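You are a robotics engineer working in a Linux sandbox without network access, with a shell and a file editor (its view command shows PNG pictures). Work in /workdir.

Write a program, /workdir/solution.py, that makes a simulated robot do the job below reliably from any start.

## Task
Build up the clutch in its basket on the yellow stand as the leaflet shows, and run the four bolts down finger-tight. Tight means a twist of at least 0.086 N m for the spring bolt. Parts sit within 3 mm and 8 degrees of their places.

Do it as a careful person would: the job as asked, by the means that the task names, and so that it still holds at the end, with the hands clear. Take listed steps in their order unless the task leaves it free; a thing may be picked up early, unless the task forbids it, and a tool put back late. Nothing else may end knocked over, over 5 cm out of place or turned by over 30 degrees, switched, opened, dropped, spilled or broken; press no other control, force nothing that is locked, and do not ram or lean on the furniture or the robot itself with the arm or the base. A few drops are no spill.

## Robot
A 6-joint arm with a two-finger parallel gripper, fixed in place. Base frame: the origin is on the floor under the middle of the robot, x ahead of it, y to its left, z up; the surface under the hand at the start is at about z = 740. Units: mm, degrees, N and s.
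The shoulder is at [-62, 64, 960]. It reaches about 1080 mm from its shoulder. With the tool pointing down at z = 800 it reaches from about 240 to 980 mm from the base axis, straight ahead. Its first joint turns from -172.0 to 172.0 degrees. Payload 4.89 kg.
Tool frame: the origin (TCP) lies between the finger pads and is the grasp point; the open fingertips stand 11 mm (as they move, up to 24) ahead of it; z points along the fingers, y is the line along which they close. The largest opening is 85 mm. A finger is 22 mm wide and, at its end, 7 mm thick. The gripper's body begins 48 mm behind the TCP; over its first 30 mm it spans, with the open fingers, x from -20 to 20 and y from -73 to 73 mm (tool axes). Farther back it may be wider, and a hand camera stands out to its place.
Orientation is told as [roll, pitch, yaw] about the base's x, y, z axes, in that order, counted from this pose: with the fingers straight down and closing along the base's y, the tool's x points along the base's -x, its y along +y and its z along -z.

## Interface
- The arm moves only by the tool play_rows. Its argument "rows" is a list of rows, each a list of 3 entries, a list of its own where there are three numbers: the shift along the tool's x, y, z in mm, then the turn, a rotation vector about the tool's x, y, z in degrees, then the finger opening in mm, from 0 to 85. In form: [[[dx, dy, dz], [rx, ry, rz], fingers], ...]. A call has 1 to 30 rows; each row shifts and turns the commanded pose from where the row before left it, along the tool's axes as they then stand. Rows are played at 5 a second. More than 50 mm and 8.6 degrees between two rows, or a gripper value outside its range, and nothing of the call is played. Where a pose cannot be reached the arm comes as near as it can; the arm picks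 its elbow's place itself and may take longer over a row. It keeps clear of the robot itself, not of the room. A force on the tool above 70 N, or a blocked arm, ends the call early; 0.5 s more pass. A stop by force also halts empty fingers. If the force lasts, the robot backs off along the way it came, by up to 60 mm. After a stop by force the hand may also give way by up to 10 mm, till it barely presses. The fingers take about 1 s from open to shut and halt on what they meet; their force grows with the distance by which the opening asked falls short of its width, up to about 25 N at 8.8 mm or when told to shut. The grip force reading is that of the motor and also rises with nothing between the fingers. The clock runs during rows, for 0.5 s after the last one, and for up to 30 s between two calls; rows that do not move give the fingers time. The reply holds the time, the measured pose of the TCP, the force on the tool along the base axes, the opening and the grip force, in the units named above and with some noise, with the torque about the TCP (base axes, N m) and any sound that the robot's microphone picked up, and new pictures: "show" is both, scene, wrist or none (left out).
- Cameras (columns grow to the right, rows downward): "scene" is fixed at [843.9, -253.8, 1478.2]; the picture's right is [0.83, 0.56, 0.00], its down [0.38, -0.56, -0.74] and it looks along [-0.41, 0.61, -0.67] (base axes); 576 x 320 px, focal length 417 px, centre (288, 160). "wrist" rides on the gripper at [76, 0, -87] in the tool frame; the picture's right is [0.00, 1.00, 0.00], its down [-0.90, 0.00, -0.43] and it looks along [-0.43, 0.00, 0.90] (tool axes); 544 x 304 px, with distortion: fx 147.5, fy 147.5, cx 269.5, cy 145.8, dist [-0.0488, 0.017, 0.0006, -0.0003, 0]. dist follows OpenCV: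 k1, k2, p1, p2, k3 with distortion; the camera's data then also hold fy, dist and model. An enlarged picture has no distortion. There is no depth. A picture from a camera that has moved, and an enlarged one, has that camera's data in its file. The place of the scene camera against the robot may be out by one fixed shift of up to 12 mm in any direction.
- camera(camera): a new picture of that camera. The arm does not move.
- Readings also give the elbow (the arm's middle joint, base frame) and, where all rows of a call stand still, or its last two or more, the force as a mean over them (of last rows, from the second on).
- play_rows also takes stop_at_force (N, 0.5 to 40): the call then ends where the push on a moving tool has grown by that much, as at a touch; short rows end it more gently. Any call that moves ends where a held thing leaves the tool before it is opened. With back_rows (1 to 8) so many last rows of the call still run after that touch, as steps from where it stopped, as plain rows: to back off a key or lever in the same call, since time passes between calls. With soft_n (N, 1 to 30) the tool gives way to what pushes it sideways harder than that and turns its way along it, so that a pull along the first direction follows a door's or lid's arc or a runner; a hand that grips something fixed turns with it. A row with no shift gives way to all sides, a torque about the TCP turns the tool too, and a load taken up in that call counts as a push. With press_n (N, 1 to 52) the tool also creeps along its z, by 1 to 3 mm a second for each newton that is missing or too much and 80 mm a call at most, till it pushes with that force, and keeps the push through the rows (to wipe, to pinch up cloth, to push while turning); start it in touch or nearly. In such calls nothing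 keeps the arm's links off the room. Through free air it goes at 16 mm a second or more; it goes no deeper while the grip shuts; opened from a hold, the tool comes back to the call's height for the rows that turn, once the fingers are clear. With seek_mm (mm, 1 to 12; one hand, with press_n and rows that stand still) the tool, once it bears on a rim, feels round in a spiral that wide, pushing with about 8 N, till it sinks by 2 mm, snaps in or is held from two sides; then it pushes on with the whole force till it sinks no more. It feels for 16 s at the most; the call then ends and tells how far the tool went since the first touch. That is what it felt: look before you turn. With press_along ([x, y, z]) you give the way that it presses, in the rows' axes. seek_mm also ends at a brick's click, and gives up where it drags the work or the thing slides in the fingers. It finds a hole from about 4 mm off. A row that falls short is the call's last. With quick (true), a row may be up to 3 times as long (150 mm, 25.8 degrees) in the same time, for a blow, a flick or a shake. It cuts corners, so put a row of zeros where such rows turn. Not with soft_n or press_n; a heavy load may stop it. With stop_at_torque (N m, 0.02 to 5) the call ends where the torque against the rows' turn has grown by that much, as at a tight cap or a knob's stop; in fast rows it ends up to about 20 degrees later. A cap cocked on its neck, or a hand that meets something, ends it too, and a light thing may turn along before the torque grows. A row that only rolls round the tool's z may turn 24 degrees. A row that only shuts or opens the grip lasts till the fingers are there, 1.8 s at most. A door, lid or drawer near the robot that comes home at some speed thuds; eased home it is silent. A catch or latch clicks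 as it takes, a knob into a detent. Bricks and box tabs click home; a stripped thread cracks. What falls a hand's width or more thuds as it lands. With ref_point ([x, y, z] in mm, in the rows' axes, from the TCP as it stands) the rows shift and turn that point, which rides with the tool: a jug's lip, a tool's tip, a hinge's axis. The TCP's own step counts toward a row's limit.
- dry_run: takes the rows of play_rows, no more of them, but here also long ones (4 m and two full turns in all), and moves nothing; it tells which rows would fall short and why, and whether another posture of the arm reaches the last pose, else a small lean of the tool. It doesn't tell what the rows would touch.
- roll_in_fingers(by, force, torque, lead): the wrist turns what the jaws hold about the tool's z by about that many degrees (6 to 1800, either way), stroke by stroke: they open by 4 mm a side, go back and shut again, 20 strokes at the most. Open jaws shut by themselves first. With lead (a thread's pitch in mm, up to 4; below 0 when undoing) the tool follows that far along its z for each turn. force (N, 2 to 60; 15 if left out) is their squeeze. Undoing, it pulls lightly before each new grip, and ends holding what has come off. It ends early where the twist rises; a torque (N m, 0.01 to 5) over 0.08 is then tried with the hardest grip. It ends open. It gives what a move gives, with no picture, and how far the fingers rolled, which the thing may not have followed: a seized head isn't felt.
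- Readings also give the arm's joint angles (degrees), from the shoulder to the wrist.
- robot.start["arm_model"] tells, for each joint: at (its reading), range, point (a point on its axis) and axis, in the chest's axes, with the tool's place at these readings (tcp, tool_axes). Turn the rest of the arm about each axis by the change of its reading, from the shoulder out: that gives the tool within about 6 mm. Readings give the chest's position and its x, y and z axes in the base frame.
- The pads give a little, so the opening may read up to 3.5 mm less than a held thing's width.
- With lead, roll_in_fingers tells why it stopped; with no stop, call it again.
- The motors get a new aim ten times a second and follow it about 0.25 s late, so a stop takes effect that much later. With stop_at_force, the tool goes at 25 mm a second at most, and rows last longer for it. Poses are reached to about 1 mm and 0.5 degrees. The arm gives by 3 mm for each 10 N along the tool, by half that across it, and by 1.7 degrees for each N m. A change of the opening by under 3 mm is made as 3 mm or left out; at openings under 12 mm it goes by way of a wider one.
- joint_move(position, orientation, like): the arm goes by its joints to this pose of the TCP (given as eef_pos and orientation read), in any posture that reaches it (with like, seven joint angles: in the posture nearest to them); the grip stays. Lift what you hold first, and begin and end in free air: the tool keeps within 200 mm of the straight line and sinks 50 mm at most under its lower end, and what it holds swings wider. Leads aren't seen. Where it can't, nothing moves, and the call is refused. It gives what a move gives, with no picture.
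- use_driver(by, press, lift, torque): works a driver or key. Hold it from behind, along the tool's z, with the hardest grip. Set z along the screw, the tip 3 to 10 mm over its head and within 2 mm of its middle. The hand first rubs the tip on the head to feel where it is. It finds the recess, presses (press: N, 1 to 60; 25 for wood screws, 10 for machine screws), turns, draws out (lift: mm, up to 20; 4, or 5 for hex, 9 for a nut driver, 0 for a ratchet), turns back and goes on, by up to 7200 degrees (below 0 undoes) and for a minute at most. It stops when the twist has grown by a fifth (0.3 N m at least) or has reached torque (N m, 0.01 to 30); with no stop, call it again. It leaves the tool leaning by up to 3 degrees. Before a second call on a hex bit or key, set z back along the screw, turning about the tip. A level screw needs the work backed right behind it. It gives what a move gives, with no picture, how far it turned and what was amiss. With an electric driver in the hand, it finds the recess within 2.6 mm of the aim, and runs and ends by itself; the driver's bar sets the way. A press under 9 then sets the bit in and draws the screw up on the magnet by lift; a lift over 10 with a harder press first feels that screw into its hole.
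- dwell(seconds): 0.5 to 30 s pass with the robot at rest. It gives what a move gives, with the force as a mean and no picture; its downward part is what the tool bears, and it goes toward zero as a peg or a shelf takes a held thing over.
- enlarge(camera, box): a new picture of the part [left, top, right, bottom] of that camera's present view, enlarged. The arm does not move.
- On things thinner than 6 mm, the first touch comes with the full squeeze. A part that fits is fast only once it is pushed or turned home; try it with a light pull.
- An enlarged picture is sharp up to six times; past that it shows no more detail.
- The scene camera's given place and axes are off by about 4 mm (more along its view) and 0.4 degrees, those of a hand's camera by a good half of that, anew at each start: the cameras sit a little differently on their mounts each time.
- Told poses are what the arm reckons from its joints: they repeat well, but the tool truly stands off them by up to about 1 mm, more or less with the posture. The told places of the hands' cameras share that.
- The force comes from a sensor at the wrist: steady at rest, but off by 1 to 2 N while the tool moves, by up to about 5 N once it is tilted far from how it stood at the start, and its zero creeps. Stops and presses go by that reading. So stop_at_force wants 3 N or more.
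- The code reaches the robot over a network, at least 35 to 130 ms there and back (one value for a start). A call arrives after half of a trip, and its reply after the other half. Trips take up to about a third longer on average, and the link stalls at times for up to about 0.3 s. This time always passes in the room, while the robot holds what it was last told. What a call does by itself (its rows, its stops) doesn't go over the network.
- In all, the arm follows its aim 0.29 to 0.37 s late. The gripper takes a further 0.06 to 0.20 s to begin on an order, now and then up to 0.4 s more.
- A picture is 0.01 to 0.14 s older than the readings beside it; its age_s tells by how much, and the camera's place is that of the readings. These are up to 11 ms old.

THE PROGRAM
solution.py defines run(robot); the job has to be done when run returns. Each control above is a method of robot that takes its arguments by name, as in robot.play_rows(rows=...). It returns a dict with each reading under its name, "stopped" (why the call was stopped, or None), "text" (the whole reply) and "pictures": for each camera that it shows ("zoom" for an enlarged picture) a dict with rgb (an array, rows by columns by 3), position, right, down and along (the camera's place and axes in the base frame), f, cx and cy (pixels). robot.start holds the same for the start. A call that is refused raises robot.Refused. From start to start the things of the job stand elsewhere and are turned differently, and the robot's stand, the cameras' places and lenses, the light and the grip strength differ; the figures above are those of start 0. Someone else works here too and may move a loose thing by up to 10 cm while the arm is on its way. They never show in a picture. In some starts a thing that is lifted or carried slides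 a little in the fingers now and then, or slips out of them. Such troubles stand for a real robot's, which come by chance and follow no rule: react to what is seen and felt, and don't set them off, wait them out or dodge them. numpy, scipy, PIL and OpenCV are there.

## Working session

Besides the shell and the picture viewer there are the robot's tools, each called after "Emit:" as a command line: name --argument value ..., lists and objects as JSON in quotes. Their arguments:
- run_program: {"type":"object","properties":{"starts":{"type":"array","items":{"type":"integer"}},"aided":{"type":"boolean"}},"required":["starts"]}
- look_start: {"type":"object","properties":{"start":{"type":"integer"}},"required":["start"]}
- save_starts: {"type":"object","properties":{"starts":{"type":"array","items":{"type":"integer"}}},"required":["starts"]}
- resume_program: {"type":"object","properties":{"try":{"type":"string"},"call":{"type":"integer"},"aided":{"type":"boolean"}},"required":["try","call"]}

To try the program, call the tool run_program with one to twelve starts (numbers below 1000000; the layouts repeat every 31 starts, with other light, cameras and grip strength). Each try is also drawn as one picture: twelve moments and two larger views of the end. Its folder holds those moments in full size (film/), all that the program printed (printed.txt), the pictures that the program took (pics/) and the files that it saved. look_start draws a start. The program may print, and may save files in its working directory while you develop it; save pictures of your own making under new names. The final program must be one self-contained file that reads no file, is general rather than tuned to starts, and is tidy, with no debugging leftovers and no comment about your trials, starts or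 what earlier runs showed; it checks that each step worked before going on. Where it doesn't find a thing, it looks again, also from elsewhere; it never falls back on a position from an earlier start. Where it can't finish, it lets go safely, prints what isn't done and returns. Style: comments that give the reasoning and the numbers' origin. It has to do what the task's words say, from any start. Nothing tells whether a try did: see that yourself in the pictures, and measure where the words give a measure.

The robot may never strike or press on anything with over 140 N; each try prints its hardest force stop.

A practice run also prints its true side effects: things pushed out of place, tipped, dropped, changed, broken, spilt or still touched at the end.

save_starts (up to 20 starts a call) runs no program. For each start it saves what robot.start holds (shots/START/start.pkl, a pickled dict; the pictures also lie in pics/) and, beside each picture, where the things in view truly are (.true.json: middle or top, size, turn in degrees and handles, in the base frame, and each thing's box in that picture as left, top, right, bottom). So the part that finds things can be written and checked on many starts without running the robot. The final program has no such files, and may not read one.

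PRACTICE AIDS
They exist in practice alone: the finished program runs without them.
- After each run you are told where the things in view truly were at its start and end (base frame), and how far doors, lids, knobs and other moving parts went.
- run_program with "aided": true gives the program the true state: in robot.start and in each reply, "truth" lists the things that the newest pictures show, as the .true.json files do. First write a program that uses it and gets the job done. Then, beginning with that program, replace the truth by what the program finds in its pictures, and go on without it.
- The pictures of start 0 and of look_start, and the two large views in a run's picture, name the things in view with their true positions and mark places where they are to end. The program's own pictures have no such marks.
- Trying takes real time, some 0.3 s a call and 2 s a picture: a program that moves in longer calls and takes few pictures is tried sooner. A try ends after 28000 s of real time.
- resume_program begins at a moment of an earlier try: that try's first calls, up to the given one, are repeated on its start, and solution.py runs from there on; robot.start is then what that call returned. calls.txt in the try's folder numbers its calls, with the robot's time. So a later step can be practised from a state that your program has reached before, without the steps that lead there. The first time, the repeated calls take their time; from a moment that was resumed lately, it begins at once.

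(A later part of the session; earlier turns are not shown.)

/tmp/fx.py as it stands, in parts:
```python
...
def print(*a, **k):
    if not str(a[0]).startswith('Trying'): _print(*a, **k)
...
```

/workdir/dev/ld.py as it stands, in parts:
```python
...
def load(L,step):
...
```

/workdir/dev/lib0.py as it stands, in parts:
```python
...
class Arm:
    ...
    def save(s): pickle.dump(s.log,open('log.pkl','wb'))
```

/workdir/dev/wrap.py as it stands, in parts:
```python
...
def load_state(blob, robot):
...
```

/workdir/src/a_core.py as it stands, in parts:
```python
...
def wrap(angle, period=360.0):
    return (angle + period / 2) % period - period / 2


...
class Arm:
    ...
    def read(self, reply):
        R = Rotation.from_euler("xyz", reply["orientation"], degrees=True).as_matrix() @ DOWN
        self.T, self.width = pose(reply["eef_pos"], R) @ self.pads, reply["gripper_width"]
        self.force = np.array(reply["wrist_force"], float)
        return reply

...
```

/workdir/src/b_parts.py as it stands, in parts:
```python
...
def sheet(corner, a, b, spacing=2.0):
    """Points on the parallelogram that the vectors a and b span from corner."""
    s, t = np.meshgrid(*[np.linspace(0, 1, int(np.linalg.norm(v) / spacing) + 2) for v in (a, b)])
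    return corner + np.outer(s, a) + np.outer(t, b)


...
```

```bash
cd /workdir && cat src/d_job.py | sed -n 47,407p
```

```text
class Hand:
    def __init__(self, bench):
        self.bench, self.arm, self.eyes = bench, bench.arm, bench.eyes
        self.held = None       # the Grip in use
        self.missed = []       # tool poses that got no hold
        self.rested = []       # tool poses at which the part in turn has been set down
        self.homes = {}        # for each kind of large part, where one was last taken up lying flat

    def inspect(self, sighting):
        kind, bench = sighting.kind, self.bench
        views = bench.close_views(sighting.spot, kind.window)
        T, share = kind.locate(views, sighting.spot, bench.ground)
        if share < kind.sure:
            bench.doubted.append(sighting)
            if kind.radius < 20 and sighting.score > 0.6 and apart(sighting.spot, bench.stand[:3, 3]) < 70:
                self.nudge(sighting.spot, sighting.spot[2] + 10)      # it is there, but half hidden
            raise Trouble("no %s is where one was seen" % kind.name)
        if bench.is_fitted(kind, T):
            bench.doubted.append(sighting)
            raise Trouble("the %s that was seen is fitted already" % kind.name)
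        if isinstance(kind, Disc) and tilt_of(T) < 2.5:
            T = level(T[:3, 3], yaw_of(T))
        return T, views

    def choose_grip(self, kind, T, views):
        """The best hold with room for the hand. One that needs a change of grip counts much less."""
        bench, middle, options = self.bench, carry(T, kind.middle), []
        points = np.vstack([bench.neighbours(kind, T, views), bench.obstacles(
            middle, lambda s: isinstance(s.kind, Turned) and apart(s.spot, middle) < kind.window - 12)])
        for grip in kind.grips(T) + kind.rough_grips(T):
            merit = grip.merit - 0.3 * self.twist(grip.tool) - 3 * alike(grip.tool, self.missed, 6)
            if not grip.for_seat:
                merit -= 4 + 5 * min(ways_to_rest(grip))[0]
            options.append((merit, grip))
        top, chosen = -np.inf, None
        for merit, grip in sorted(options, key=lambda option: -option[0]):
            if merit + ROOM <= top:
                break
            if self.arm.reaches(shifted(grip.tool, 32 * Z)):
                room = bench.clearance(grip.tool, (grip.width, grip.opening), points)
                if room > 0 and merit + min(room, ROOM) > top:
                    top, chosen = merit + min(room, ROOM), grip
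        if chosen is None:
            bench.doubted.append(Sighting(kind, middle, 0.0))
            if kind.radius < 20:
                self.nudge(middle, carry(T, kind.body)[:, 2].max())
            raise Trouble("there is no room to grip the %s" % kind.name)
        return chosen

    def twist(self, tool):
        """How far the wrist is turned from the middle of its range, in quarter turns."""
        return abs(wrap(bearing(tool[:3, 1]) - 90 - self.arm.azimuth(tool[:3, 3]))) / 90

    def pick(self, grip):
        """A last look from just above shows whether the part is still there, and takes out
        the error that the arm has in this posture."""
        arm, kind, stand = self.arm, grip.kind, self.bench.stand[:3, 3]
        up = grip.part[:3, 2] if isinstance(kind, Disc) and not grip.rough else Z
        self.missed.append(grip.tool)
        arm.opening = max(grip.opening, 40.0)
        self.bench.travel(shifted(grip.tool, 32 * up))
        middle = carry(grip.part, kind.middle)
        view = self.bench.look(middle, kind.radius + 14)
        T, share = best([kind.refit([view], grip.part @ level((0, 0, 0), roll), [2, 2, 0.1, 0.3, 0.3, 0.5])
                         for roll in kind.rolls])
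        if share < 0.4:
            raise Trouble("the %s has moved" % kind.name)
        tool = shifted(grip.tool, carry(T, kind.middle) - middle)
        arm.opening = grip.opening
        arm.move_exactly(shifted(tool, 24 * up))
        touched = arm.feel(((tool[:3, 3] - arm.p) @ up - grip.beyond) * up, gently=2 * grip.beyond)
        left = (arm.p - tool[:3, 3]) @ up
        if touched and left > 1.5:
            raise Trouble("the fingers met something on their way to the %s" % kind.name)
        grip.H = shifted(grip.H, -left * up @ tool[:3, :3])
        arm.fingers(grip.shut)
        if arm.empty or not (3 if grip.rough else grip.width - 3.5) < arm.width < grip.width + 3.5:
            arm.fingers(grip.opening)
            raise Trouble("the fingers did not close on the %s" % kind.name)
        self.missed.pop()
        self.held, grip.width, self.bench.astray = grip, arm.width, False
        if kind not in self.homes or tilt_of(grip.part) < 1 and not grip.beyond and apart(middle, stand) > 140:
            self.homes[kind] = grip.part
        arm.rise(24, step=6)

    def in_hand(self, view):
        """Takes the held part's pose from a picture, since it shifts as the fingers shut and may slide.
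        It may also swing about the closing line, and a ring may sag or be squared up by leaning pads."""
        grip, arm = self.held, self.arm
        if arm.empty or abs(arm.width - grip.width) > 3.5:
            raise Trouble("the %s has slipped" % grip.kind.name)
        pads, fits = pose((tip_reach(grip.width) - 4) * Z), []
        for swings in ([0 * Y], [4 * X, -4 * X] + [by * Y for by in (-7, 7, -14, 14, -22, 22)]):
            for turn, shift, roll in product(swings, (0, -1.5, 1.5, -3, 3, -5, 5), grip.kind.rolls):
                slid = pads @ pose(shift * X, spin(turn)) @ inverse(pads) @ grip.H @ level((0, 0, 0), roll)
                T, share = grip.kind.snap([view], arm.T @ slid, [1.5, 1.5, 0.7, 1.5, 1.5, 8])
                fits.append((T, share - 0.01 * abs(shift) - 0.012 * np.linalg.norm(turn)))
            T, share = best(fits)
            if share > 0.7:
                break
        if share < 0.45:
            raise Trouble("the %s has slid in the fingers" % grip.kind.name)
        before, grip.H = grip.H, inverse(arm.T) @ T
        if angle_between(before[:3, 2], grip.H[:3, 2]) > 6:
            raise Trouble("the %s has swung in the fingers" % grip.kind.name)

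    def let_go(self, by=7.0):
        """Opens just enough and rises straight up."""
        arm, self.held = self.arm, None
        arm.fingers(arm.width + by)
        arm.rise(28)

    def resting_place(self):
        """The tool pose that sets the held small part down, with room to take it up again."""
        grip, bench, options = self.held, self.bench, []
        kind = grip.kind
        rank, lean = min(ways_to_rest(grip), key=lambda way: (way[0], abs(way[1])))
        for spot in bench.free_spots(self.bench.stand[:3, 3]):
            points = bench.obstacles(spot)
            for yaw in range(0, 360, 30):
                T = pose(R=pointing(yaw, lean)) @ grip.H
                T = shifted(T, spot - [*carry(T, kind.middle)[:2], carry(T, kind.body)[:, 2].min()])
                tool = T @ inverse(grip.H)
                # It is taken up again by its top, and may have rolled some way by then.
                R = pointing(bearing(T[:3, 2]), -55) if tilt_of(T) > 20 else pointing(self.arm.azimuth(spot))
                again = pose(spot + 12 * Z - 30 * R[:, 2], R)
                ways = [again, again @ pose(-20 * Z), shifted(again, 35 * Z),
                        shifted(tool, 2 * Z), shifted(tool, 35 * Z)]
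                room = min(bench.clearance(way, [26.0], points) for way in ways)
                options.append((min(room, 8) - max(self.twist(tool), self.twist(again)) - apart(spot, self.arm.p) / 300
                                - 4 * alike(tool, self.rested, 40), tool))
        merit, tool = max(options, key=lambda option: option[0], default=(-np.inf, None))
        if merit < -20:
            raise Trouble("there is no free spot for the %s" % kind.name)
        self.rested.append(tool)
        return tool

    def handiest(self, poses):
        """Of these poses for the held part, the one that best suits the wrist and keeps it off the leaflet."""
        def merit(T):
            tool = T @ inverse(self.held.H)
            return min(self.bench.clearance(tool, [self.held.opening], self.bench.leaflet), 10) - self.twist(tool)
        return max(poses, key=merit)

    def set_down(self):
        """Puts a small part on a free spot and a large one back where it belongs."""
        arm, grip = self.arm, self.held
        kind = grip.kind
        if isinstance(kind, Disc) and not grip.rough:
            hover = self.handiest(turns(shifted(self.homes[kind], HOVER * Z), 45)) @ inverse(grip.H)
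        else:
            hover = shifted(self.resting_place(), HOVER * Z)
        self.bench.haul(hover, grip)
        if not arm.feel(-(HOVER - 3) * Z):
            arm.feel(-9 * Z, gently=9, force=3.0)
        self.bench.loose.append(Sighting(kind, carry(arm.T @ grip.H, kind.middle), 2.0))
        self.let_go()

    def recover(self):
        """Gets the hand up and empty after a mishap."""
        arm, bench = self.arm, self.bench
        bench.outdated = True
        arm.play([], rest=3)
        if self.held and arm.empty:
            self.held, bench.astray = None, apart(arm.p, bench.stand[:3, 3]) < 190
        if not self.held and (arm.opening == 0 or not arm.empty):
            arm.fingers(max(14, arm.width + 7))
        arm.rise(max(0.0, CRUISE - arm.p[2]), step=12)
        if self.held:
            self.set_down()

    # ---- freeing a part that has fallen where it can't be gripped or seen

    def push(self, path):
        """Comes down with the fingers shut and strokes along path, as long as that takes little force."""
        arm = self.arm
        arm.opening = 0.0
        self.missed.append(path[0])
        self.bench.travel(shifted(path[0], 30 * Z))
        if not arm.feel(-30 * Z):
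            arm.play(path, stop_at_force=8)
        arm.rise(CRUISE - arm.p[2], step=12)

    def nudge(self, spot, top):
        """Pushes a small part at spot, which reaches up to top, toward the side with the most room."""
        bench, azimuth, options = self.bench, self.arm.azimuth(spot), []
        points = bench.obstacles(spot, lambda s: apart(s.spot, spot) < 12)
        around = cKDTree(points[points[:, 2] > spot[2] - 3, :2])
        for yaw, turn, depth, back in product(range(0, 360, 30), (0, 90), (3, 6, 10), (28, 21)):
            way, R = heading(yaw), pointing(azimuth + wrap(yaw + turn - azimuth, 180))
            path = [pose([*(spot + d * way)[:2], top - depth + tip_reach(0)], R) for d in np.linspace(-back, 14, 11)]
            ahead = around.query((spot + np.outer((10, 20, 30), way))[:, :2])[0].min()
            options.append((depth + min(ahead, 12) + back / 2 - 8 * alike(path[0], self.missed, 12), path))
        for _, path in sorted(options, key=lambda option: -option[0]):
            if all(bench.clearance(T, [0.0], points) > 0 for T in path[::2]):
                self.push(path)
                bench.doubted = []
                return

    def sweep(self):
        """Brass can't be told from the yellow stand, nor the pin from the dark gear. This wipes
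        round the basket, over the gear and then over the stand's screws, to push off what lies there."""
        bench, centre = self.bench, self.bench.stand[:3, 3]
        points, azimuth = bench.obstacles(centre, lambda s: True), self.arm.azimuth(centre)
        for (radius, z), side in product(((74, GEAR_TOP + 4), (84, STAND_TOP + 7)), (1, -1)):
            path = [pose(centre + side * radius * heading(yaw) + (z + tip_reach(0)) * Z, pointing(yaw))
                    for yaw in azimuth + np.arange(-100, 101, 3)]
            if all(bench.clearance(T, [0.0], points) > 0 for T in path[::3]):
                self.push(path)

    # ---- fitting

    def aim(self, goals, height, mark, window):
        """Brings the held part that high over one of the goals and returns the goal as a picture
        from there shows it. mark = (pose, edges) of what the part is to go on. Goals and mark
        are given in the stand's frame."""
        grip, bench = self.held, self.bench
        for _ in range(2):
            hover = self.handiest([shifted(bench.stand @ goal, height * Z) for goal in goals])
            goal = inverse(bench.stand) @ shifted(hover, -height * Z)
            bench.haul(hover @ inverse(grip.H), grip)
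            view = self.eyes.look(carry(bench.stand @ goal, 0.7 * height * Z), window)
            self.in_hand(view)
            T, share = fit([view], mark[1], bench.stand @ mark[0], [1.5, 1.5, 0.01, 0.01, 0.01, 0.3], (3, 1.5, 0.6))
            if share > 0.35:
                return T @ inverse(mark[0]) @ goal
            bench.follow_stand()
        raise Trouble("the %s's place can't be made out" % grip.kind.name)

    def insert(self, goals, entry, mark, window, slack=4.0, beyond=4.0, seek=0.0):
        """Lowers the held part to a goal, whose guide it meets entry mm higher up. Where it
        stops over slack mm short, it feels round for the guide, up to seek mm to the sides."""
        arm, grip = self.arm, self.held
        for _ in range(2):
            tool = self.aim(goals, entry + HOVER, mark, window) @ inverse(grip.H)
            arm.move_exactly(shifted(tool, (entry + 8) * Z))
            arm.feel((tool[2, 3] - beyond - arm.p[2]) * Z, gently=beyond + 6)
            if seek and arm.p[2] - tool[2, 3] > slack:
                arm.seek(seek)
            if arm.p[2] - tool[2, 3] <= slack and arm.width > grip.width - 3.5 and not arm.empty:
                return
            arm.rise(tool[2, 3] + entry + 8 - arm.p[2], step=5)
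        raise Trouble("the %s does not go on" % grip.kind.name)

    def steer(self, T, seat):
        """Slides and turns a ring at T, which has caught on the basket's rim or the hub's ribs, into
        line with its seat. The open fingertips press on its face, one of them on its high side."""
        arm = self.arm
        azimuth = arm.azimuth(T[:3, 3])
        yaw = azimuth + (wrap(bearing(T[:3, 2]) + 90 - azimuth, 180) if tilt_of(T) > 1 else 0)
        arm.opening = 83.0      # 1 mm outside the ribs
        self.bench.travel(pose(T[:3, 3] + (tip_reach(83) + 32) * Z, pointing(yaw)))
        arm.feel(-34 * Z, gently=10)
        # 1.5 mm deeper is a push of 5 N. The hand stays at that height, so as not to follow the ring in.
        turn, start = wrap(yaw_of(seat) - yaw_of(T), 45), arm.p - 1.5 * Z
        way = [(t, t * turn) for t in np.linspace(0, 1, 12)]
        way += [(1, turn + 3 * np.sin(i * np.pi / 6)) for i in range(13)]      # a wiggle, for the tabs to drop in
        arm.play([pose(start + t * (seat - T)[:3, 3] * [1, 1, 0], pointing(yaw + by)) for t, by in way],
                 stop_at_force=20)
        arm.rise(40, step=12)


# ---------------------------------------------------------------- the job
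# Poses in the clutch are given in the stand's frame.

STAND_MARK = (np.eye(4), STAND_EDGES)
TRIES = 12      # for each step


class Job:
    def __init__(self, robot):
        self.arm = Arm(robot)
        self.eyes = Eyes(self.arm)
        self.bench = Bench(self.arm, self.eyes)
        self.hand = Hand(self.bench)
        self.hub = self.plate = None      # their poses, once fitted
        self.steered = 0                  # how often the ring in turn has been found caught
        self.searches = 0                 # how often in a row the part in turn has been sought in vain
        self.bolt_in_post = False

    def steps(self):
        """In the leaflet's order."""
        steps = [("find the stand", self.bench.find_stand), ("find the parts", self.bench.survey),
                 ("fit the thrust washer", self.fit_washer), ("fit the hub", self.fit_hub)]
        height = FLOOR + WASHER.height + HUB.face
        for kind in (FRICTION, STEEL, FRICTION, STEEL, FRICTION):
            steps.append(("fit a " + kind.name, partial(self.fit_ring, kind, height)))
            height += kind.height
        steps += [("fit the pressure plate", partial(self.fit_plate, height)),
                  ("find the small parts", self.bench.survey)]
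        steps += [("fit a spring", partial(self.fit_spring, post)) for post in range(4)]
        steps += [("fit a bolt and run it down", partial(self.fit_bolt, post)) for post in (0, 2, 1, 3)]
        return steps + [("fit the lifter pin", self.fit_pin)]

    def at_post(self, post, z):
        """A pose on that post's axis, z over the hub's underside, with x along the posts' circle."""
        return self.hub @ level(POSTS[post] + z * Z, bearing(POSTS[post]) + 90)

    def find(self, kind):
        """The pose of a loose part of that kind, and views of it. Where the bench keeps
        failing to show one, the clutch is searched too, and then the stand is swept."""
        if self.searches % 5 == 4 and kind in (WASHER, BOLT, PIN):
            self.hand.sweep()
        self.bench.astray |= self.searches > 1
        self.searches += 1
        found = self.hand.inspect(self.bench.next_sighting(kind))
        self.searches = 0
        return found

    def fetch(self, kind, seat):
        """Takes up such a part so that it can be fitted; tells whether that is still needed, since one
        that has slipped may have fallen into place. A part that lies badly is first set down better
        on a free spot; a bolt that stands on its head needs that twice."""
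        hand, seat = self.hand, self.bench.stand @ seat
        for _ in range(5):
            T, views = self.find(kind)
            off = carry(T, kind.middle) - carry(seat, kind.middle)
            tilt = min(tilt_of(T), 180 - tilt_of(T)) if kind is SPRING else tilt_of(T)
            if np.hypot(*off[:2]) < 3 and abs(off[2]) < PLAY and tilt < 10:
                return False
            if isinstance(kind, Ring) and np.hypot(*off[:2]) < 8 and tilt < 15:
                self.steered += 1
                if self.steered % 3:      # every third time it is taken out and put in anew
                    hand.steer(T, seat)
                    return False
            hand.pick(hand.choose_grip(kind, T, views))
            if hand.held.for_seat:
                return True
            hand.set_down()
        raise Trouble("the %s does not come to lie well" % kind.name)

    def look_in(self, kind, seat):
        """Two views of a part's seat."""
        bench, views = self.bench, []
        point = carry(bench.stand @ seat, kind.height / 2 * Z)
        for turn in (-45, 45):
            yaw = self.arm.azimuth(point) + turn
            self.arm.opening = 85.0
            bench.travel(bench.camera_at(np.append(point[:2], EYE_LEVEL + 10) - 45 * heading(yaw), yaw))
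            views.append(bench.look(point, kind.radius + 16))
        return views

    def seen_on(self, kind, seat, views, deeper=0.0):
        """The part's pose, if the views show it on its seat or up to deeper mm under that."""
        stand = self.bench.stand
        T, share = best([kind.refit(views, stand @ seat @ level(z * Z, roll), [2, 2, 2, 1, 1, 6])
                         for z in np.arange(-deeper, 6.1, 3) for roll in kind.rolls])
        T = inverse(stand) @ T
        off = (T - seat)[:3, 3]
        self.bench.astray = share < 0.5 or np.hypot(*off[:2]) > 8 or not -deeper - PLAY < off[2] < PLAY
        if self.bench.astray:
            raise Trouble("the %s is not seen in its place" % kind.name)
        return T

    def confirm(self, kind, seat, views=None):
        """Books the part as fitted if it is seen on its seat, and returns its pose."""
        T = self.seen_on(kind, seat, views or self.look_in(kind, seat))
        T, self.steered, self.hand.rested = level([*T[:2, 3], seat[2, 3]], yaw_of(T)), 0, []
        self.bench.fitted.append((kind, T))
        return T
```

```bash
cd /workdir && cat > dev/sheet.py <<'E'
import sys,glob,os
from PIL import Image, ImageDraw
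run,lo,hi,cols,w=sys.argv[1],*map(int,sys.argv[2:6])
fs=[f for f in sorted(glob.glob('/workdir/runs/%s/pics/*_zoom.png'%run)) if lo<=int(os.path.basename(f).split('_')[0])<=hi]
h=int(w*0.57)
S=Image.new('RGB',(cols*w,((len(fs)+cols-1)//cols)*h))
for i,f in enumerate(fs):
    im=Image.open(f).convert('RGB'); im.thumbnail((w,h)); ImageDraw.Draw(im).text((4,4),os.path.basename(f),fill=(255,0,255))
    S.paste(im,((i%cols)*w,(i//cols)*h))
S.save('/workdir/dev/sheet.png'); print(len(fs))
E
ls runs/037_start139/pics | grep zoom.png | tail -85 | tr '\n' ' '; python3 dev/sheet.py 037_start139 660 712 4 400
```

```text
511_zoom.png 513_zoom.png 515_zoom.png 517_zoom.png 519_zoom.png 521_zoom.png 533_zoom.png 535_zoom.png 537_zoom.png 539_zoom.png 547_zoom.png 555_zoom.png 557_zoom.png 570_zoom.png 572_zoom.png 574_zoom.png 576_zoom.png 578_zoom.png 581_zoom.png 593_zoom.png 595_zoom.png 597_zoom.png 600_zoom.png 606_zoom.png 612_zoom.png 614_zoom.png 627_zoom.png 629_zoom.png 631_zoom.png 633_zoom.png 635_zoom.png 637_zoom.png 645_zoom.png 651_zoom.png 653_zoom.png 655_zoom.png 657_zoom.png 659_zoom.png 661_zoom.png 666_zoom.png 667_zoom.png 671_zoom.png 673_zoom.png 675_zoom.png 677_zoom.png 678_zoom.png 680_zoom.png 681_zoom.png 684_zoom.png 685_zoom.png 687_zoom.png 688_zoom.png 690_zoom.png 692_zoom.png 694_zoom.png 698_zoom.png 700_zoom.png 702_zoom.png 704_zoom.png 705_zoom.png 707_zoom.png 708_zoom.png 710_zoom.png 711_zoom.png 713_zoom.png 714_zoom.png 716_zoom.png 718_zoom.png 720_zoom.png 725_zoom.png 726_zoom.png 730_zoom.png 732_zoom.png 734_zoom.png 736_zoom.png 737_zoom.png 739_zoom.png 740_zoom.png 742_zoom.png 743_zoom.png 745_zoom.png 746_zoom.png 748_zoom.png 751_zoom.png 753_zoom.png 26
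```

View /workdir/dev/sheet.png

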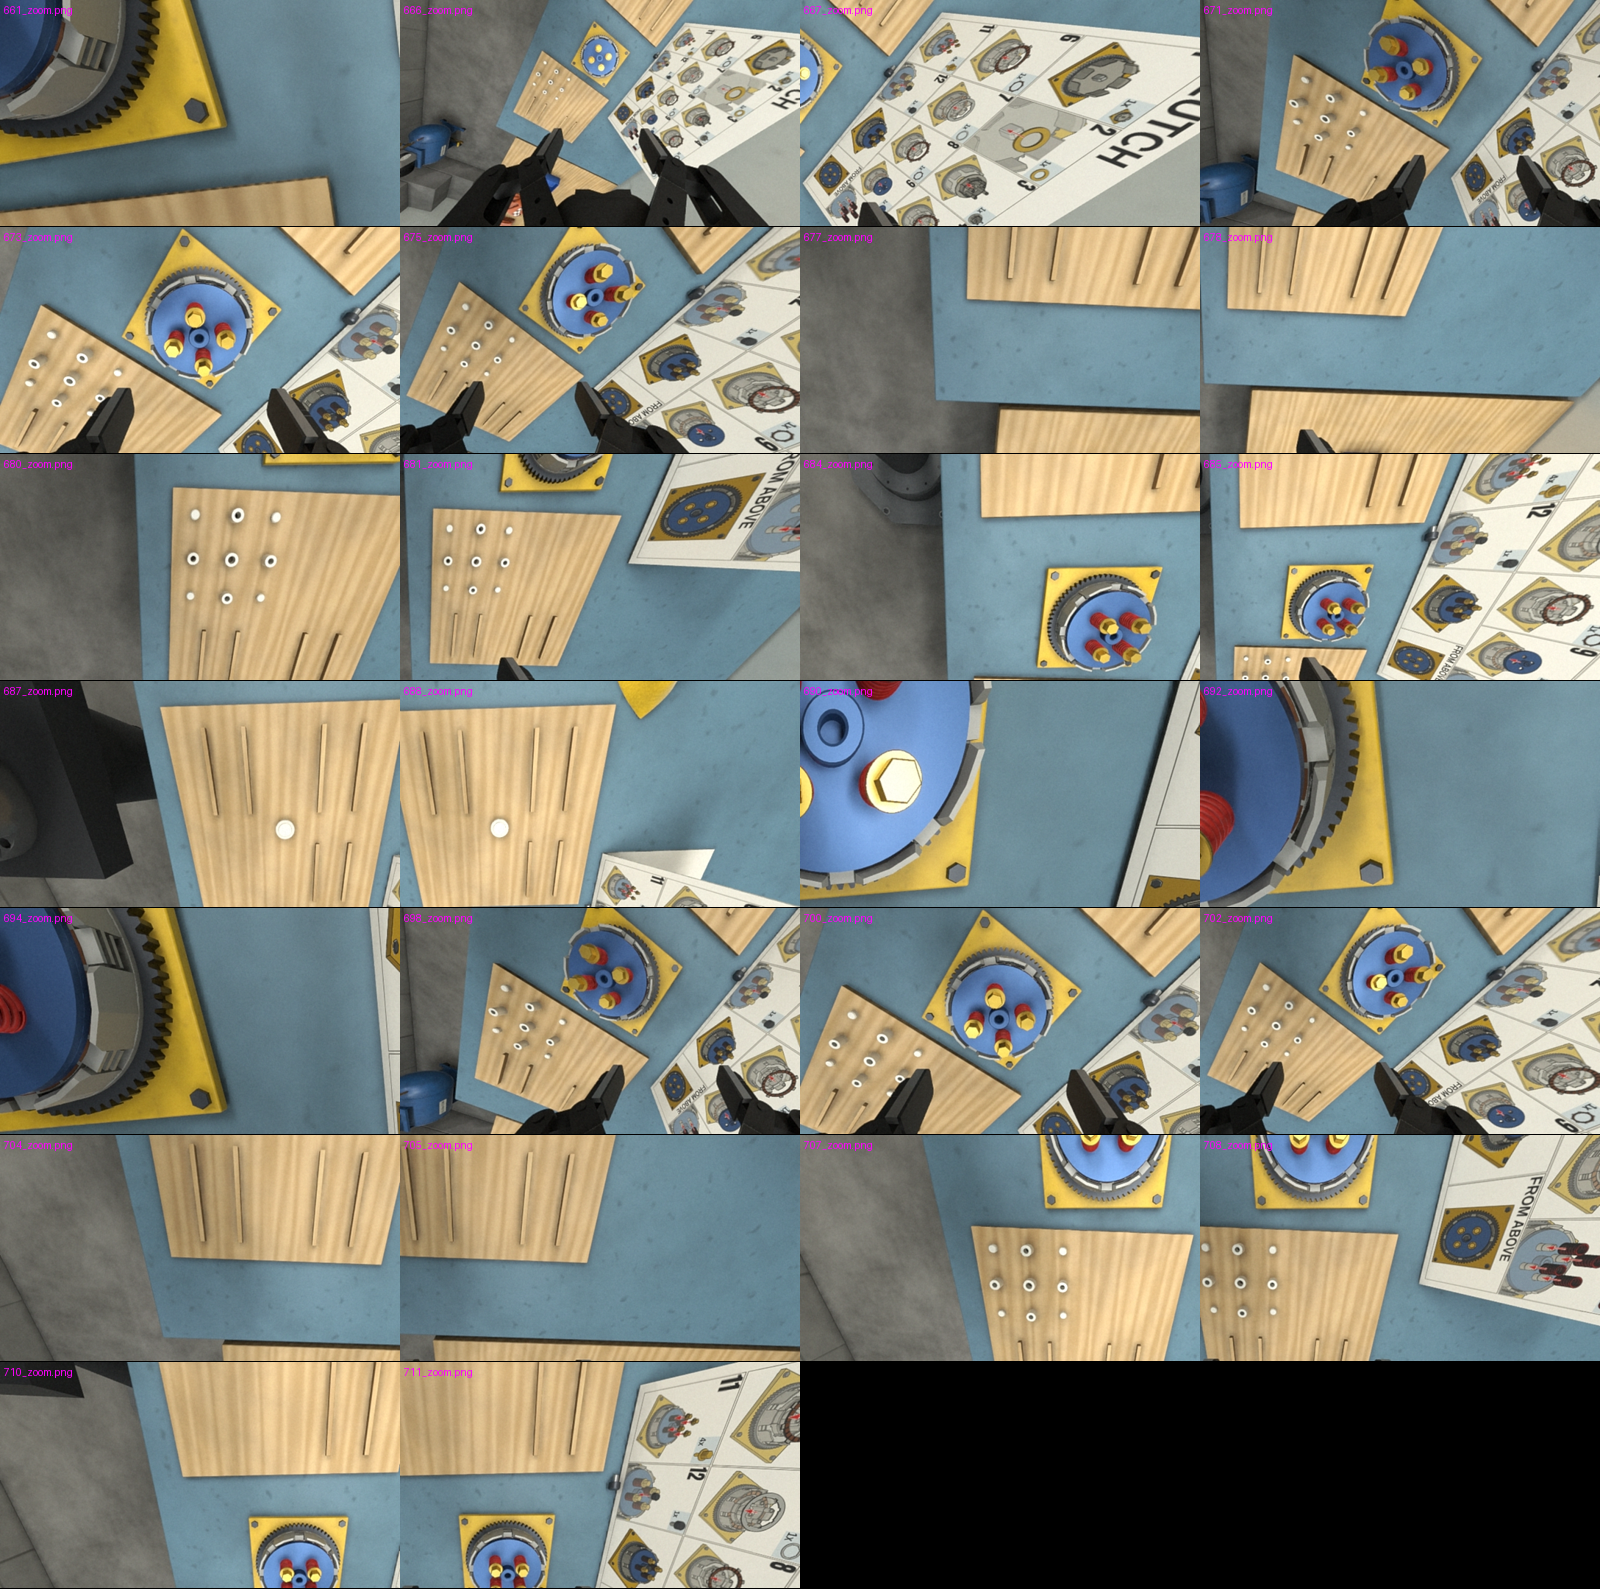

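```bash
cd /workdir && cat dev/build.py && cat dev/wrap.py | cut -c1-220 && grep -n "class Turned" -A135 src/b_parts.py
```

```text
#!/usr/bin/env python3
# build.py [final] | [last=N] [resume=run:step] [extra=file]
import sys,glob,pickle,base64,zlib
a=dict(x.split('=') if '=' in x else (x,1) for x in sys.argv[1:])
s=''.join(open(f).read() for f in sorted(glob.glob('/workdir/src/*.py')))
if 'final' not in a:
    s+=open('/workdir/dev/wrap.py').read(); R=None
    if 'resume' in a:
        run,step=a['resume'].split(':'); d=sorted(glob.glob('/workdir/runs/%s*'%run))[-1]
        b=pickle.load(open(d+'/log.pkl','rb'))['states'][int(step)]
        R=(int(step),base64.b64encode(zlib.compress(b)).decode()); print(d,'call',pickle.loads(b)['calls'])
    s+='LAST=%s\nRESUME=%r\n'%(a.get('last',99),R)
    if 'extra' in a: s+=open(a['extra']).read()
open('/workdir/solution.py','w').write(s); compile(s,'s','exec'); print(len(s))


# ======== development wrapper ========
import pickle, time, base64, zlib, traceback
np.set_printoptions(suppress=True, precision=2, linewidth=200)
def show(T): return '%s y%.1f t%.1f' % (T[:3,3].round(1), yaw_of(T), tilt_of(T))
NAMES={'hub':'clutch hub','spring':'clutch spring','bolt':'spring bolt'}
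class Dbg:
    calls=0; t=0; truth=[]; views=[]; job=None; tag=''; states={}; stops=None; tp=0
LOG=open('log.txt','w')
def say(*a): print('[%d %.0f]' % (Dbg.calls, Dbg.t), *a, flush=True, file=LOG)
class Spy:
    def __init__(s, robot): s.r=robot; s.start=robot.start; s.Refused=robot.Refused
    def __getattr__(s, name):
        f=getattr(s.r, name)
        def call(**k):
            r=f(**k); Dbg.calls+=1; Dbg.t=r.get('time', Dbg.t) or Dbg.t
            t=r.get('truth')
            if t: Dbg.truth=t['things'] if isinstance(t, dict) else t
            if name in ('roll_in_fingers',): say('ROLL', r['stopped'], '|', r['eef_pos'], r['wrist_force'], r['wrist_torque'], r['gripper_width'], '|', ' / '.join(l for l in r['text'].split('\n') if not l.startswith(('ti
            elif 'seek_mm' in k: say('SEEK', r['stopped'], r['eef_pos'], r['wrist_force'], '|', ' / '.join(l for l in r['text'].split('\n') if not l.startswith(('time','eef','orient','wrist','grip','grasp','joint','elbow
            elif r.get('stopped') and ('stop_at_force' not in k or 'left the' in r['stopped']): say('STOPPED', r['stopped'][:60], r['eef_pos'], 'of', len(k.get('rows', ())), 'since pick %.1f' % (Dbg.t-Dbg.tp))
            if r.get('stops so far') != Dbg.stops: Dbg.stops=r.get('stops so far') or Dbg.stops; r.get('stops so far') and say('STOPS', Dbg.stops, r['stopped'])
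            if name=='play_rows':
                for n in r:
                    if n.startswith('out of reach'): say('SHORT', r[n], r['eef_pos'], r['joint angles'])
            for l in r.get('text','').split('\n'):
                if l.lower().startswith(('sound','heard','micro')): say('SOUND', l[:100])
            return r
        return call
def true(kind, p):
    c=[t for t in Dbg.truth if t['name']==NAMES.get(kind.name, kind.name)]
    if not c: return ''
    t=min(c, key=lambda t: apart(t['centre'], p))
    return 'TRUE %s y%s t%s z%s' % (t['centre'], t['yaw'], t['tilt'], t['foot_top_z'])
def wrapm(cls, name, after=None, before=None):
    f=getattr(cls, name)
    def g(self, *a, **k):
        if before: before(self, *a, **k)
        r=f(self, *a, **k)
        if after: after(self, r, *a, **k)
        return r
    setattr(cls, name, g)
def keep(self, v, *a):
    Dbg.views.append(dict(call=Dbg.calls, png=cv2.imencode('.png', v.rgb)[1], f=v.f, centre=v.centre, told=v.told, hand=v.hand, opening=v.opening))
wrapm(Eyes, 'look', keep)
wrapm(Bench, 'calibrate', lambda s, r: say('cal', show(s.stand), s.eyes.mount, 'pads %.2f' % s.arm.pads[1,3]))
wrapm(Bench, 'survey', lambda s, r: say('survey', ' '.join('%s(%d,%d %.2f)' % (x.kind.name[:4], *x.spot[:2], x.score) for x in s.loose), 'leaflet' if len(s.leaflet) else 'NO LEAFLET'))
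for c in (Disc, Turned):
    wrapm(c, 'locate', lambda s, r, v, near, g, **k: say(' locate' if not k else ' widelocate', s.name, near[:2].round(), '->', show(r[0]), 'mid', carry(r[0], s.height/2*Z).round(1), '%.2f' % r[1], true(s, r[0][:3,3])))
def lean_of(T): return np.degrees(np.arctan2(-T[2,0], -T[2,2]))
wrapm(Hand, 'choose_grip', lambda s, g, *a: say(' grip yaw %.0f lean %.0f w%.1f seat %s merit %.1f H' % (bearing(g.tool[:3,1])-90, lean_of(g.tool), g.width, g.for_seat, g.merit), g.H[:3,3].round(1), 'askew %.0f' % angle_
wrapm(Hand, 'pick', lambda s, r, g: (setattr(Dbg, 'tp', Dbg.t), say(' picked w%.1f' % s.arm.width)))
wrapm(Hand, 'set_down', lambda s, r: say(' set down', s.bench.loose[-1].spot.round(1), 'lean %.0f' % lean_of(s.arm.T)))
def _b(s, v): Dbg.H=s.held.H.copy()
wrapm(Hand, 'in_hand', lambda s, r, v: say('  in hand moved', (s.held.H[:3,3]-Dbg.H[:3,3]).round(2), spin_of(s.held.H[:3,:3]@Dbg.H[:3,:3].T).round(1), 'share %.2f' % Dbg.bshare, 'at', carry(s.arm.T@s.held.H, s.held.kind.
wrapm(Hand, 'aim', lambda s, r, goals, *a: say('  aim off', (r[:3,3]-(s.bench.stand@goals[0])[:3,3]).round(2), 'share %.2f' % Dbg.fshare))
wrapm(Hand, 'insert', lambda s, r, goals, *a, **k: say(' inserted', 'left %.1f' % ((inverse(s.bench.stand)@s.arm.T@s.held.H)[2,3]-goals[0][2,3])))
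wrapm(Arm, 'feel', lambda s, r, by, **k: say('   feel', r, 'went %.1f of %.1f' % (np.linalg.norm(s.p-Dbg.p0), np.linalg.norm(by)), s.force) if r else None, lambda s, *a, **k: setattr(Dbg, 'p0', s.p))
wrapm(Bench, 'follow_stand', lambda s, r: say(' FOLLOWED stand', show(s.stand)))
TRIES=7
_best=best
def best(f):
    r=_best(f); Dbg.bshare=r[1]; Dbg.bT=r[0]; return r
wrapm(Bench, 'search_clutch', lambda s, r, kind: say(' searched clutch', kind.name, r and (r.spot.round(), round(r.score, 2)), true(kind, s.stand[:3,3])))
wrapm(Hand, 'steer', lambda s, r, T, seat: say(' steered from', show(T), 'to', show(seat), 'hand', s.arm.p.round(1)))
wrapm(Job, 'seen_on', lambda s, r, kind, T, *a, **k: say(' confirmed', kind.name, show(Dbg.bT), '%.2f' % Dbg.bshare, 'off', (r-T)[:3,3].round(1), true(kind, (s.bench.stand@T)[:3,3])))
def _r(s, r, views, T, *a): Dbg.share=r[1]; Dbg.last=(s.name, show(T), show(r[0]), round(r[1], 2))
for c in (Disc, Turned): wrapm(c, 'refit', _r)
_fit=fit
def fit(*a, **k):
    r=_fit(*a, **k); Dbg.fshare=r[1]; return r
def _t(s, *a): Exception.__init__(s, *a); say('TROUBLE', *a, '| last best', hasattr(Dbg, 'bT') and (show(Dbg.bT), round(Dbg.bshare, 2)))
Trouble.__init__=_t
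class Pk(pickle.Pickler):
    def persistent_id(s, o):
        if isinstance(o, (Disc, Turned)): return o.name
        if isinstance(o, Spy): return 'robot'
        if isinstance(o, (Job, Arm, Eyes, Bench, Hand, Sighting, Grip)): return None
def dump_state(job):
    def plain(o): return {k: v for k, v in o.__dict__.items() if not isinstance(v, (Arm, Eyes, Bench, Hand, Spy)) and k != 'reply'}
    b=plain(job.bench)
    for k in ('loose', 'doubted'): b[k]=[(x.kind.name, x.spot.copy(), x.score) for x in b[k]]
    b['fitted']=[(k.name, T) for k, T in b['fitted']]; b['fixed']=np.float32(b['fixed'])
    h=plain(job.hand); h['homes']={k.name: T for k, T in h['homes'].items()}
    return pickle.dumps(dict(job=plain(job), arm=plain(job.arm), eyes=plain(job.eyes), bench=b, hand=h, calls=Dbg.calls))
def load_state(blob, robot):
    d=pickle.loads(blob); K={k.name: k for k in KINDS}
    job, arm, eyes, bench, hand=[c.__new__(c) for c in (Job, Arm, Eyes, Bench, Hand)]
    for o, k in ((job,'job'), (arm,'arm'), (eyes,'eyes'), (bench,'bench'), (hand,'hand')): o.__dict__.update(d[k])
    for k in ('loose', 'doubted'): setattr(bench, k, [Sighting(K[n], s, c) for n, s, c in getattr(bench, k)])
    bench.fitted=[(K[n], T) for n, T in bench.fitted]; bench.fixed=np.float64(bench.fixed)
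    arm.robot=robot; eyes.arm=arm; bench.arm=hand.arm=job.arm=arm; bench.eyes=hand.eyes=job.eyes=eyes; hand.bench=job.bench=bench; job.hand=hand
    Dbg.calls=d['calls']; hand.homes={K[n]: T for n, T in hand.homes.items()}
    return job
def run(robot):
    robot=Spy(robot); Dbg.seed=int(abs(robot.start['eef_pos'][0])*10)
    job=load_state(zlib.decompress(base64.b64decode(RESUME[1])), robot) if RESUME else Job(robot)
    first=RESUME[0] if RESUME else 0
    _steps=job.steps
    def steps():
        out=[]
        for i, (name, f) in enumerate(_steps()):
            def g(i=i, name=name, f=f):
                if i not in Dbg.states:
                    Dbg.step=i; Dbg.states[i]=dump_state(job); say('== STEP', i, name, 'cpu %.0f' % time.process_time())
                return f()
            if first <= i < LAST: out.append((name, g))
        return out
    Job.steps=lambda s: steps()
    try: job.run()
    except Exception: traceback.print_exc(file=__import__('sys').stdout); traceback.print_exc(file=LOG)
    say('END'); pickle.dump(dict(views=Dbg.views, states=Dbg.states), open('log.pkl', 'wb'))
wrapm(Hand, 'push', lambda s, r, path: say(' PUSHED', len(path), 'from', path[0][:3,3].round(), 'to', path[-1][:3,3].round(), 'ended', s.arm.p.round()))
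_att=Job.attempt
def _attempt2(self, step):
    def g():
        try: return step()
        except Trouble: raise
        except Exception: say('EXCEPTION', traceback.format_exc()[-600:]); raise
    return _att(self, g)
Job.attempt=_attempt2
241:class Turned:
242-    """A small turned part that may lie any way. It is spotted by its colour and placed by its
243-    outline. pieces: its convex lengths, each as (number of sides, [(radius, z), ...])."""
244-    window, period, least, sure = 45.0, 15.0, 0.3, 0.47
245-    gaps, rolls, creases = 0.0, (0,), np.empty((0, 6))
246-
247-    def __init__(self):
248-        self.middle = self.height / 2 * Z
249-        self.corners = [np.vstack([arc(r, z, sides)[:, :3] for r, z in profile]) for sides, profile in self.pieces]
250-        self.planes = [ConvexHull(corners).equations for corners in self.corners]
251-        self.body = np.vstack([shell(profile, spacing=1.5) for _, profile in self.pieces])
252-
253-    def rate(self, plan, view, z):
254-        """Its colour on the spot, less (by the weight alone) that colour round about."""
255-        layer, seen = plan.lay([view], z, lambda v: v.hue[self.hue])
256-        small = 1.0
257-        if self.hue == "gold":      # a patch far larger than four bolts is some other yellow thing
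258-            _, patches, stats, _ = cv2.connectedComponentsWithStats(np.uint8(layer * seen > 0.3))
259-            small = stats[patches, cv2.CC_STAT_AREA] * plan.cell ** 2 < 2000
260-        return (plan.mean(layer * small, seen, plan.band(0, 8))
261-                - self.alone * plan.mean(layer, seen, plan.band(17, 26), least=0.2))
262-
263-    def mask(self, view, point):
264-        """The part's colour, with the gaps between a spring's coils closed."""
265-        side = 2 * int(self.gaps * view.scale(point) / 2) + 1
266-        return cv2.morphologyEx(view.hue[self.hue], cv2.MORPH_CLOSE,
267-                                cv2.getStructuringElement(cv2.MORPH_ELLIPSE, (side, side)))
268-
269-    def hulls(self, view, T):
270-        """Each piece's outline, as points of the part and as pixels."""
271-        pixels = [view.project(carry(T, corners)).astype(np.float32) for corners in self.corners]
272-        orders = [cv2.convexHull(uv, returnPoints=False)[:, 0] for uv in pixels]
273-        return [(corners[order], uv[order]) for corners, uv, order in zip(self.corners, pixels, orders)]
274-
275-    def crossed(self, view, T, edges, both_ways):
276-        """For which edge points the line of sight runs through the part: in front of the
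277-        point, or with both_ways anywhere. Grazing it by under 0.2 mm doesn't count."""
278-        rays, crossed = unit(carry(inverse(T), view.eye) - edges[:, :3]), False
279-        for planes in self.planes:
280-            slope = rays @ planes[:, :3].T + 1e-9
281-            at = -(edges[:, :3] @ planes[:, :3].T + planes[:, 3] + 0.2) / slope
282-            enter, leave = np.where(slope < 0, at, -1e9).max(1), np.where(slope > 0, at, 1e9).min(1)
283-            crossed = crossed | (enter < leave) & (both_ways | (leave > 0))
284-        return crossed
285-
286-    def rims(self, view, T):
287-        return np.vstack([loop(points) for points, _ in self.hulls(view, T)])
288-
289-    def outline(self, view, T):
290-        edges = self.rims(view, T)
291-        return edges[~self.crossed(view, T, edges, True)]
292-
293-    def visible(self, view, T):
294-        edges = np.vstack([self.rims(view, T), self.creases])
295-        return edges[~self.crossed(view, T, edges, False)]
296-
297-    def refit(self, views, T, spread, reaches=(3.0, 1.5, 0.8)):
298-        """First to the colour's outline, which nothing else imitates, then to the sharper edges."""
299-        masks = [self.mask(view, carry(T, self.middle)) for view in views]
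300-        T, share = fit(views, self.outline, T, spread, reaches, masks, self.middle, close=0.7)
301-        if not len(self.creases):
302-            return T, share
303-        T, sharp = fit(views, self.visible, T, spread, (1.2, 0.8, 0.5), about=self.middle)
304-        return T, (share + sharp) / 2
305-
306-    def snap(self, views, T, spread):
307-        """From close by. The sharp edges alone are better where more of its colour lies behind it."""
308-        if not len(self.creases):
309-            return self.refit(views, T, spread, (2.0, 1.0, 0.6))
310-        return fit(views, self.visible, T, spread, (1.5, 0.8, 0.5), about=self.middle)
311-
312-    def template(self, view, T, middle, scale):
313-        """Weights, on a millimetre grid, that reward colour inside the outline and none round it."""
314-        fine = np.zeros((147, 147), np.uint8)
315-        for _, uv in self.hulls(view, T):
316-            cv2.fillConvexPoly(fine, np.int32(16 * (3 * (uv - middle) / scale + 73)), 1, shift=4)
317-        inside = cv2.resize(np.float32(fine), (49, 49), interpolation=cv2.INTER_AREA)
318-        around = cv2.dilate(inside, np.ones((5, 5))) - inside
319-        return inside / (2 * self.radius * self.height) - 0.15 * around / around.sum()
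320-
321-    def locate(self, views, near, ground):
322-        """Pose and share. Each direction of the axis gives a template that is slid over the views;
323-        the best few are fitted. Poses that float over the ground or sink into it are marked down."""
324-        steps = np.arange(-15, 15.1, 1.5)
325-        spots = near + np.stack(np.meshgrid(steps, steps, np.arange(-18, 18.1, 1.5)), -1).reshape(-1, 3)
326-        floors, crops = ground(spots), []
327-        for view in views:
328-            scale, middle = view.scale(near), view.project(near)
329-            grid = middle + scale * np.dstack(np.meshgrid(np.arange(-55, 56), np.arange(-55, 56)))
330-            crop = view.sample(cv2.GaussianBlur(self.mask(view, near), (0, 0), scale / 2), grid)
331-            crops.append((view, scale, middle, 2 * crop - 1))
332-
333-        def merit(R, spots, floors):
334-            T, total = pose(near - R @ self.middle, R), 0.0
335-            for view, scale, middle, crop in crops:
336-                response = cv2.matchTemplate(crop, self.template(view, T, middle, scale), cv2.TM_CCORR)
337-                total = total + view.sample(response, (view.project(spots) - middle)[None] / scale + 31)[0]
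338-            gap = spots[:, 2] + ((self.body - self.middle) @ R[2]).min() - floors
339-            gap[(floors > TABLE + RIM) & (gap > 1)] = 1      # on the pressure plate it may rest on other parts
340-            return (total / len(views) - 0.15 * ramp(np.abs(gap - 1), 2.5, 7)
341-                    - 0.3 * ramp(np.hypot(*(spots - near)[:, :2].T), 10, 22))
342-
343-        tries = []
344-        for axis in directions(15):
345-            R = swing(Z, axis)
346-            merits = merit(R, spots, floors)
347-            tries.append((merits.max(), pose(spots[merits.argmax()] - R @ self.middle, R)))
348-        chosen, fits = [], []
349-        for _, T in sorted(tries, key=lambda t: -t[0]):
350-            if len(chosen) < 5 and all(angle_between(T[:3, 2], other[:3, 2]) > 25 for other in chosen):
351-                chosen.append(T)
352-        for first in chosen:
353-            for roll in self.rolls:
354-                T, share = self.refit(views, first @ level((0, 0, 0), roll), [3, 3, 3, 12, 12, 12], (3, 2, 1.2, 0.8))
355-                spot = carry(T, [self.middle])
356-                fits.append((share + merit(T[:3, :3], spot, ground(spot))[0], T, share))
357-        return max(fits, key=lambda t: t[0])[1:]
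358-
359-    def grips(self, T):
360-        """Holds across the axis, with the fingers closing on the level and the hand leaning
361-        in the upright plane through the axis. The pads are slid about over each length that
362-        can be held; a hold counts by how much of that length they cover."""
363-        tilt, axis, grips = tilt_of(T), T[:3, 2], []
364-        if tilt < 8:
365-            ways = [(yaw, lean) for yaw in range(0, 360, 15) for lean in (0, -15, 15, -30, 30, -45)]
366-            asides = (0, -4, 4, -8, 8)
367-        elif tilt > 172:
368-            ways, asides = [(yaw, lean) for yaw in range(0, 360, 45) for lean in (-50, -30, 0, 30)], (0, -4, 4)
369-        else:
370-            leans = [*range(-60, 41, 10), -min(tilt, 63), min(tilt, 40)]
371-            ways, asides = [(bearing(axis) + side, lean) for side in (0, 180) for lean in leans], range(-9, 10, 3)
372-        for rank, (low, high, width) in enumerate(self.holds):
373-            length = carry(T, np.outer(np.arange(low + 0.25, high, 0.5), Z))
374-            for yaw, lean in ways:
375-                R = pointing(yaw, lean)
376-                along = (length - length.mean(0)) @ R
```

```bash
cd /workdir && cat > dev/off139.py <<'E'
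import pickle,sys
src=''.join(open(f).read() for f in sorted(__import__('glob').glob('/workdir/src/*.py')))
exec(src); w=open('/workdir/dev/wrap.py').read()
exec(w[w.index('def load_state'):w.index('def run(robot)')])
class Dbg: calls=0
np.set_printoptions(suppress=True,precision=2,linewidth=200)
L=pickle.load(open('/workdir/runs/037_start139/log.pkl','rb'))
job=load_state(L['states'][19],None); b=job.bench
print([ (v['call']) for v in L['views'] if v['call']>589])
E
grep -n "class View" -A50 src/a_core.py; grep -n "class Eyes" -A50 src/a_core.py; python3 dev/off139.py; grep -n "class Pin" -A16 src/b_parts.py
```

```text
301:class View:
302-    """An undistorted picture. mount = [shift, turn] in the camera's own axes mends its told pose."""
303-
304-    def __init__(self, picture, mount=np.zeros(6), white=np.ones(3), hand=None, opening=85.0):
305-        self.rgb = picture["rgb"]
306-        self.smooth = cv2.GaussianBlur(self.rgb.astype(np.float32), (0, 0), 0.8)
307-        self.hue = materials(self.smooth, white.astype(np.float32))
308-        self.f, self.centre = picture["f"], np.array([picture["cx"], picture["cy"]])
309-        self.told = camera_pose(picture)
310-        self.hand, self.opening = hand, opening
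311-        self.mend(mount)
312-
313-    def mend(self, mount):
314-        self.eye = carry(self.told, mount[:3])
315-        self.axes = spin(mount[3:]) @ self.told[:3, :3].T
316-
317-    def scale(self, point):
318-        """Pixels to the millimetre at that point."""
319-        return self.f / ((np.asarray(point, float) - self.eye) @ self.axes[2])
320-
321-    def project(self, points):
322-        q = (np.asarray(points, float) - self.eye) @ self.axes.T
323-        return q[..., :2] / np.maximum(q[..., 2:], 1.0) * self.f + self.centre
324-
325-    def ray(self, pixels):
326-        q = (np.asarray(pixels, float) - self.centre) / self.f
327-        return unit(np.concatenate([q, np.ones(q.shape[:-1] + (1,))], -1) @ self.axes)
328-
329-    def at_height(self, pixels, z):
330-        d = self.ray(pixels)
331-        return self.eye + d * (z - self.eye[2]) / d[..., 2:]
332-
333-    def sees(self, points, margin=3):
334-        """Which points lie in the picture and not behind a finger or the gripper's body."""
335-        uv = self.project(points)
336-        height, width = self.rgb.shape[:2]
337-        seen = ((uv >= margin) & (uv < [width - 1 - margin, height - 1 - margin])).all(-1)
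338-        if self.hand is not None:
339-            back = inverse(self.hand)
340-            eye = carry(back, self.eye)
341-            ray = carry(back, points) - eye
342-            ray[np.abs(ray) < 1e-9] = 1e-9
343-            for low, high in hand_boxes(self.opening):
344-                a, b = (low - 0.3 - eye) / ray, (high + 0.3 - eye) / ray
345-                enter, leave = np.minimum(a, b).max(-1), np.maximum(a, b).min(-1)
346-                seen &= ~((enter < leave) & (enter > 0) & (enter < 1))
347-        return seen
348-
349-    def cover(self, points):
350-        """1 for the pixels within the points' outline, else 0."""
351-        hull = cv2.convexHull(np.int32(np.clip(self.project(points), -9999, 9999).round()))
387:class Eyes:
388-    def __init__(self, arm):
389-        self.arm = arm
390-        self.mount, self.white = np.zeros(6), np.ones(3)
391-        self.told = arm.robot.start["pictures"]["wrist"]
392-        # The arm may still creep after a move's reply, so a picture's own camera pose says
393-        # best where the hand was. The start, where all is at rest, ties the two together.
394-        self.hand_from_camera = inverse(camera_pose(self.told)) @ arm.T
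395-
396-    def look(self, point, radius):
397-        """An enlarged hand-camera picture that holds a ball of that radius about point."""
398-        told = self.told
399-        height, width = told["rgb"].shape[:2]
400-        q = CAMERA_AXES @ (carry(inverse(self.arm.T), point) - CAMERA_AT) - self.mount[:3]
401-        middle = q[:2] / q[2] * told["f"] + [told["cx"], told["cy"]]
402-        half = radius * told["f"] * np.linalg.norm(q) / q[2] ** 2
403-        half = float(np.clip(half, height / 12, height / 2))      # six times is the most that is sharp
404-        middle = np.clip(middle, half, [width - half, height - half])
405-        reply = self.arm.robot.enlarge(camera="wrist", box=[*(middle - half).tolist(), *(middle + half).tolist()])
406-        picture = reply["pictures"]["zoom"]
407-        self.arm.T = camera_pose(picture) @ self.hand_from_camera @ self.arm.pads
408-        return View(picture, self.mount, self.white, self.arm.T, self.arm.width)
409-
410-    def find_pads(self, view):
411-        """The pads stand up to 1.5 mm to one side of the told TCP; a view of the fingertips shows how far."""
412-        hand, view.hand = view.hand, None
413-        gap, tip, edges = view.opening / 2, tip_reach(view.opening), []
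414-        for side in (-1, 1):      # a fingertip's flank that faces the camera, within its chamfers
415-            inner, outer = ([9.2, side * (gap + y), tip] for y in (1.95, 7.1))
416-            edges += [line(inner, outer, 5), line(inner - 9 * Z, inner, 8), line(outer - 9 * Z, outer, 8)]
417-        T, share = best([fit([view], np.vstack(edges), hand @ pose(y * Y), [1, 1, 0.01, 0.01, 0.01, 0.01],
418-                             (1.2, 0.8, 0.5), about=tip * Z, close=0.15) for y in (-1, 0, 1)])
419-        if share > 0.4:
420-            step = pose((inverse(hand) @ T)[1, 3] * Y)
421-            self.arm.pads, self.arm.T, self.arm.aim = (T @ step for T in (self.arm.pads, self.arm.T, self.arm.aim))
422-
423-
424-# ---------------------------------------------------------------- fitting edge models
425-# A model is an array of rows [point, tangent], in the part's own frame.
426-
427-def arc(radius, z, count=48, centre=(0, 0), span=(0, 360)):
428-    a = np.radians(span[0] + (np.arange(count) + 0.5) / count * (span[1] - span[0]))
429-    return np.c_[centre[0] + radius * np.cos(a), centre[1] + radius * np.sin(a), np.full(count, z),
430-                 -np.sin(a), np.cos(a), np.zeros(count)]
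431-
432-
433-def line(a, b, count=4):
434-    a, b = np.array(a, float), np.array(b, float)
435-    t = (np.arange(count)[:, None] + 0.5) / count
436-    return np.c_[a + (b - a) * t, np.tile(unit(b - a), (count, 1))]
437-
[594, 596, 598, 600, 602, 604, 609, 610, 614, 616, 618, 620, 621, 623, 624, 626, 627, 629, 630, 632, 634, 636, 640, 642, 644, 646, 647, 649, 650, 652, 653, 655, 656, 658, 660, 662, 667, 668, 672, 674, 676, 678, 679, 681, 682, 684, 685, 687, 688, 690, 692, 694]
441:class Pin(Turned):
442-    name, count, radius, height, hue, alone = "lifter pin", 1, 8.0, 22.0, "dark", 2.0
443-    pieces = [(16, [(2.8, 0), (4, 1.5), (4, 12)]), (32, [(8, 12), (8, 19.7), (6.8, 22)])]
444-    creases = arc(6.8, 22, 32)
445-    holds, depths = [(12, 21, 16.0), (2, 12, 8.0)], (0.5, 2, 3.5, 5)
446-    askew, aside, deepest, rests = 8, 0, 0.5, (0, 70)
447-
448-
449-WASHER, HUB, FRICTION, STEEL, PLATE = Washer(), Hub(), FrictionPlate(), SteelPlate(), PressurePlate()
450-SPRING, BOLT, PIN = Spring(), Bolt(), Pin()
451-KINDS = [WASHER, HUB, FRICTION, STEEL, PLATE, SPRING, BOLT, PIN]
```

```bash
cd /workdir && cat > solution.py <<'E'
def run(robot):
    print({k: v for k, v in robot.start.items() if k not in ("pictures", "truth", "arm_model", "text")})
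    r = robot.dwell(seconds=0.5)
    print({k: v for k, v in r.items() if k not in ("pictures", "truth", "arm_model", "text")})
E
```

```text
(no output)
```

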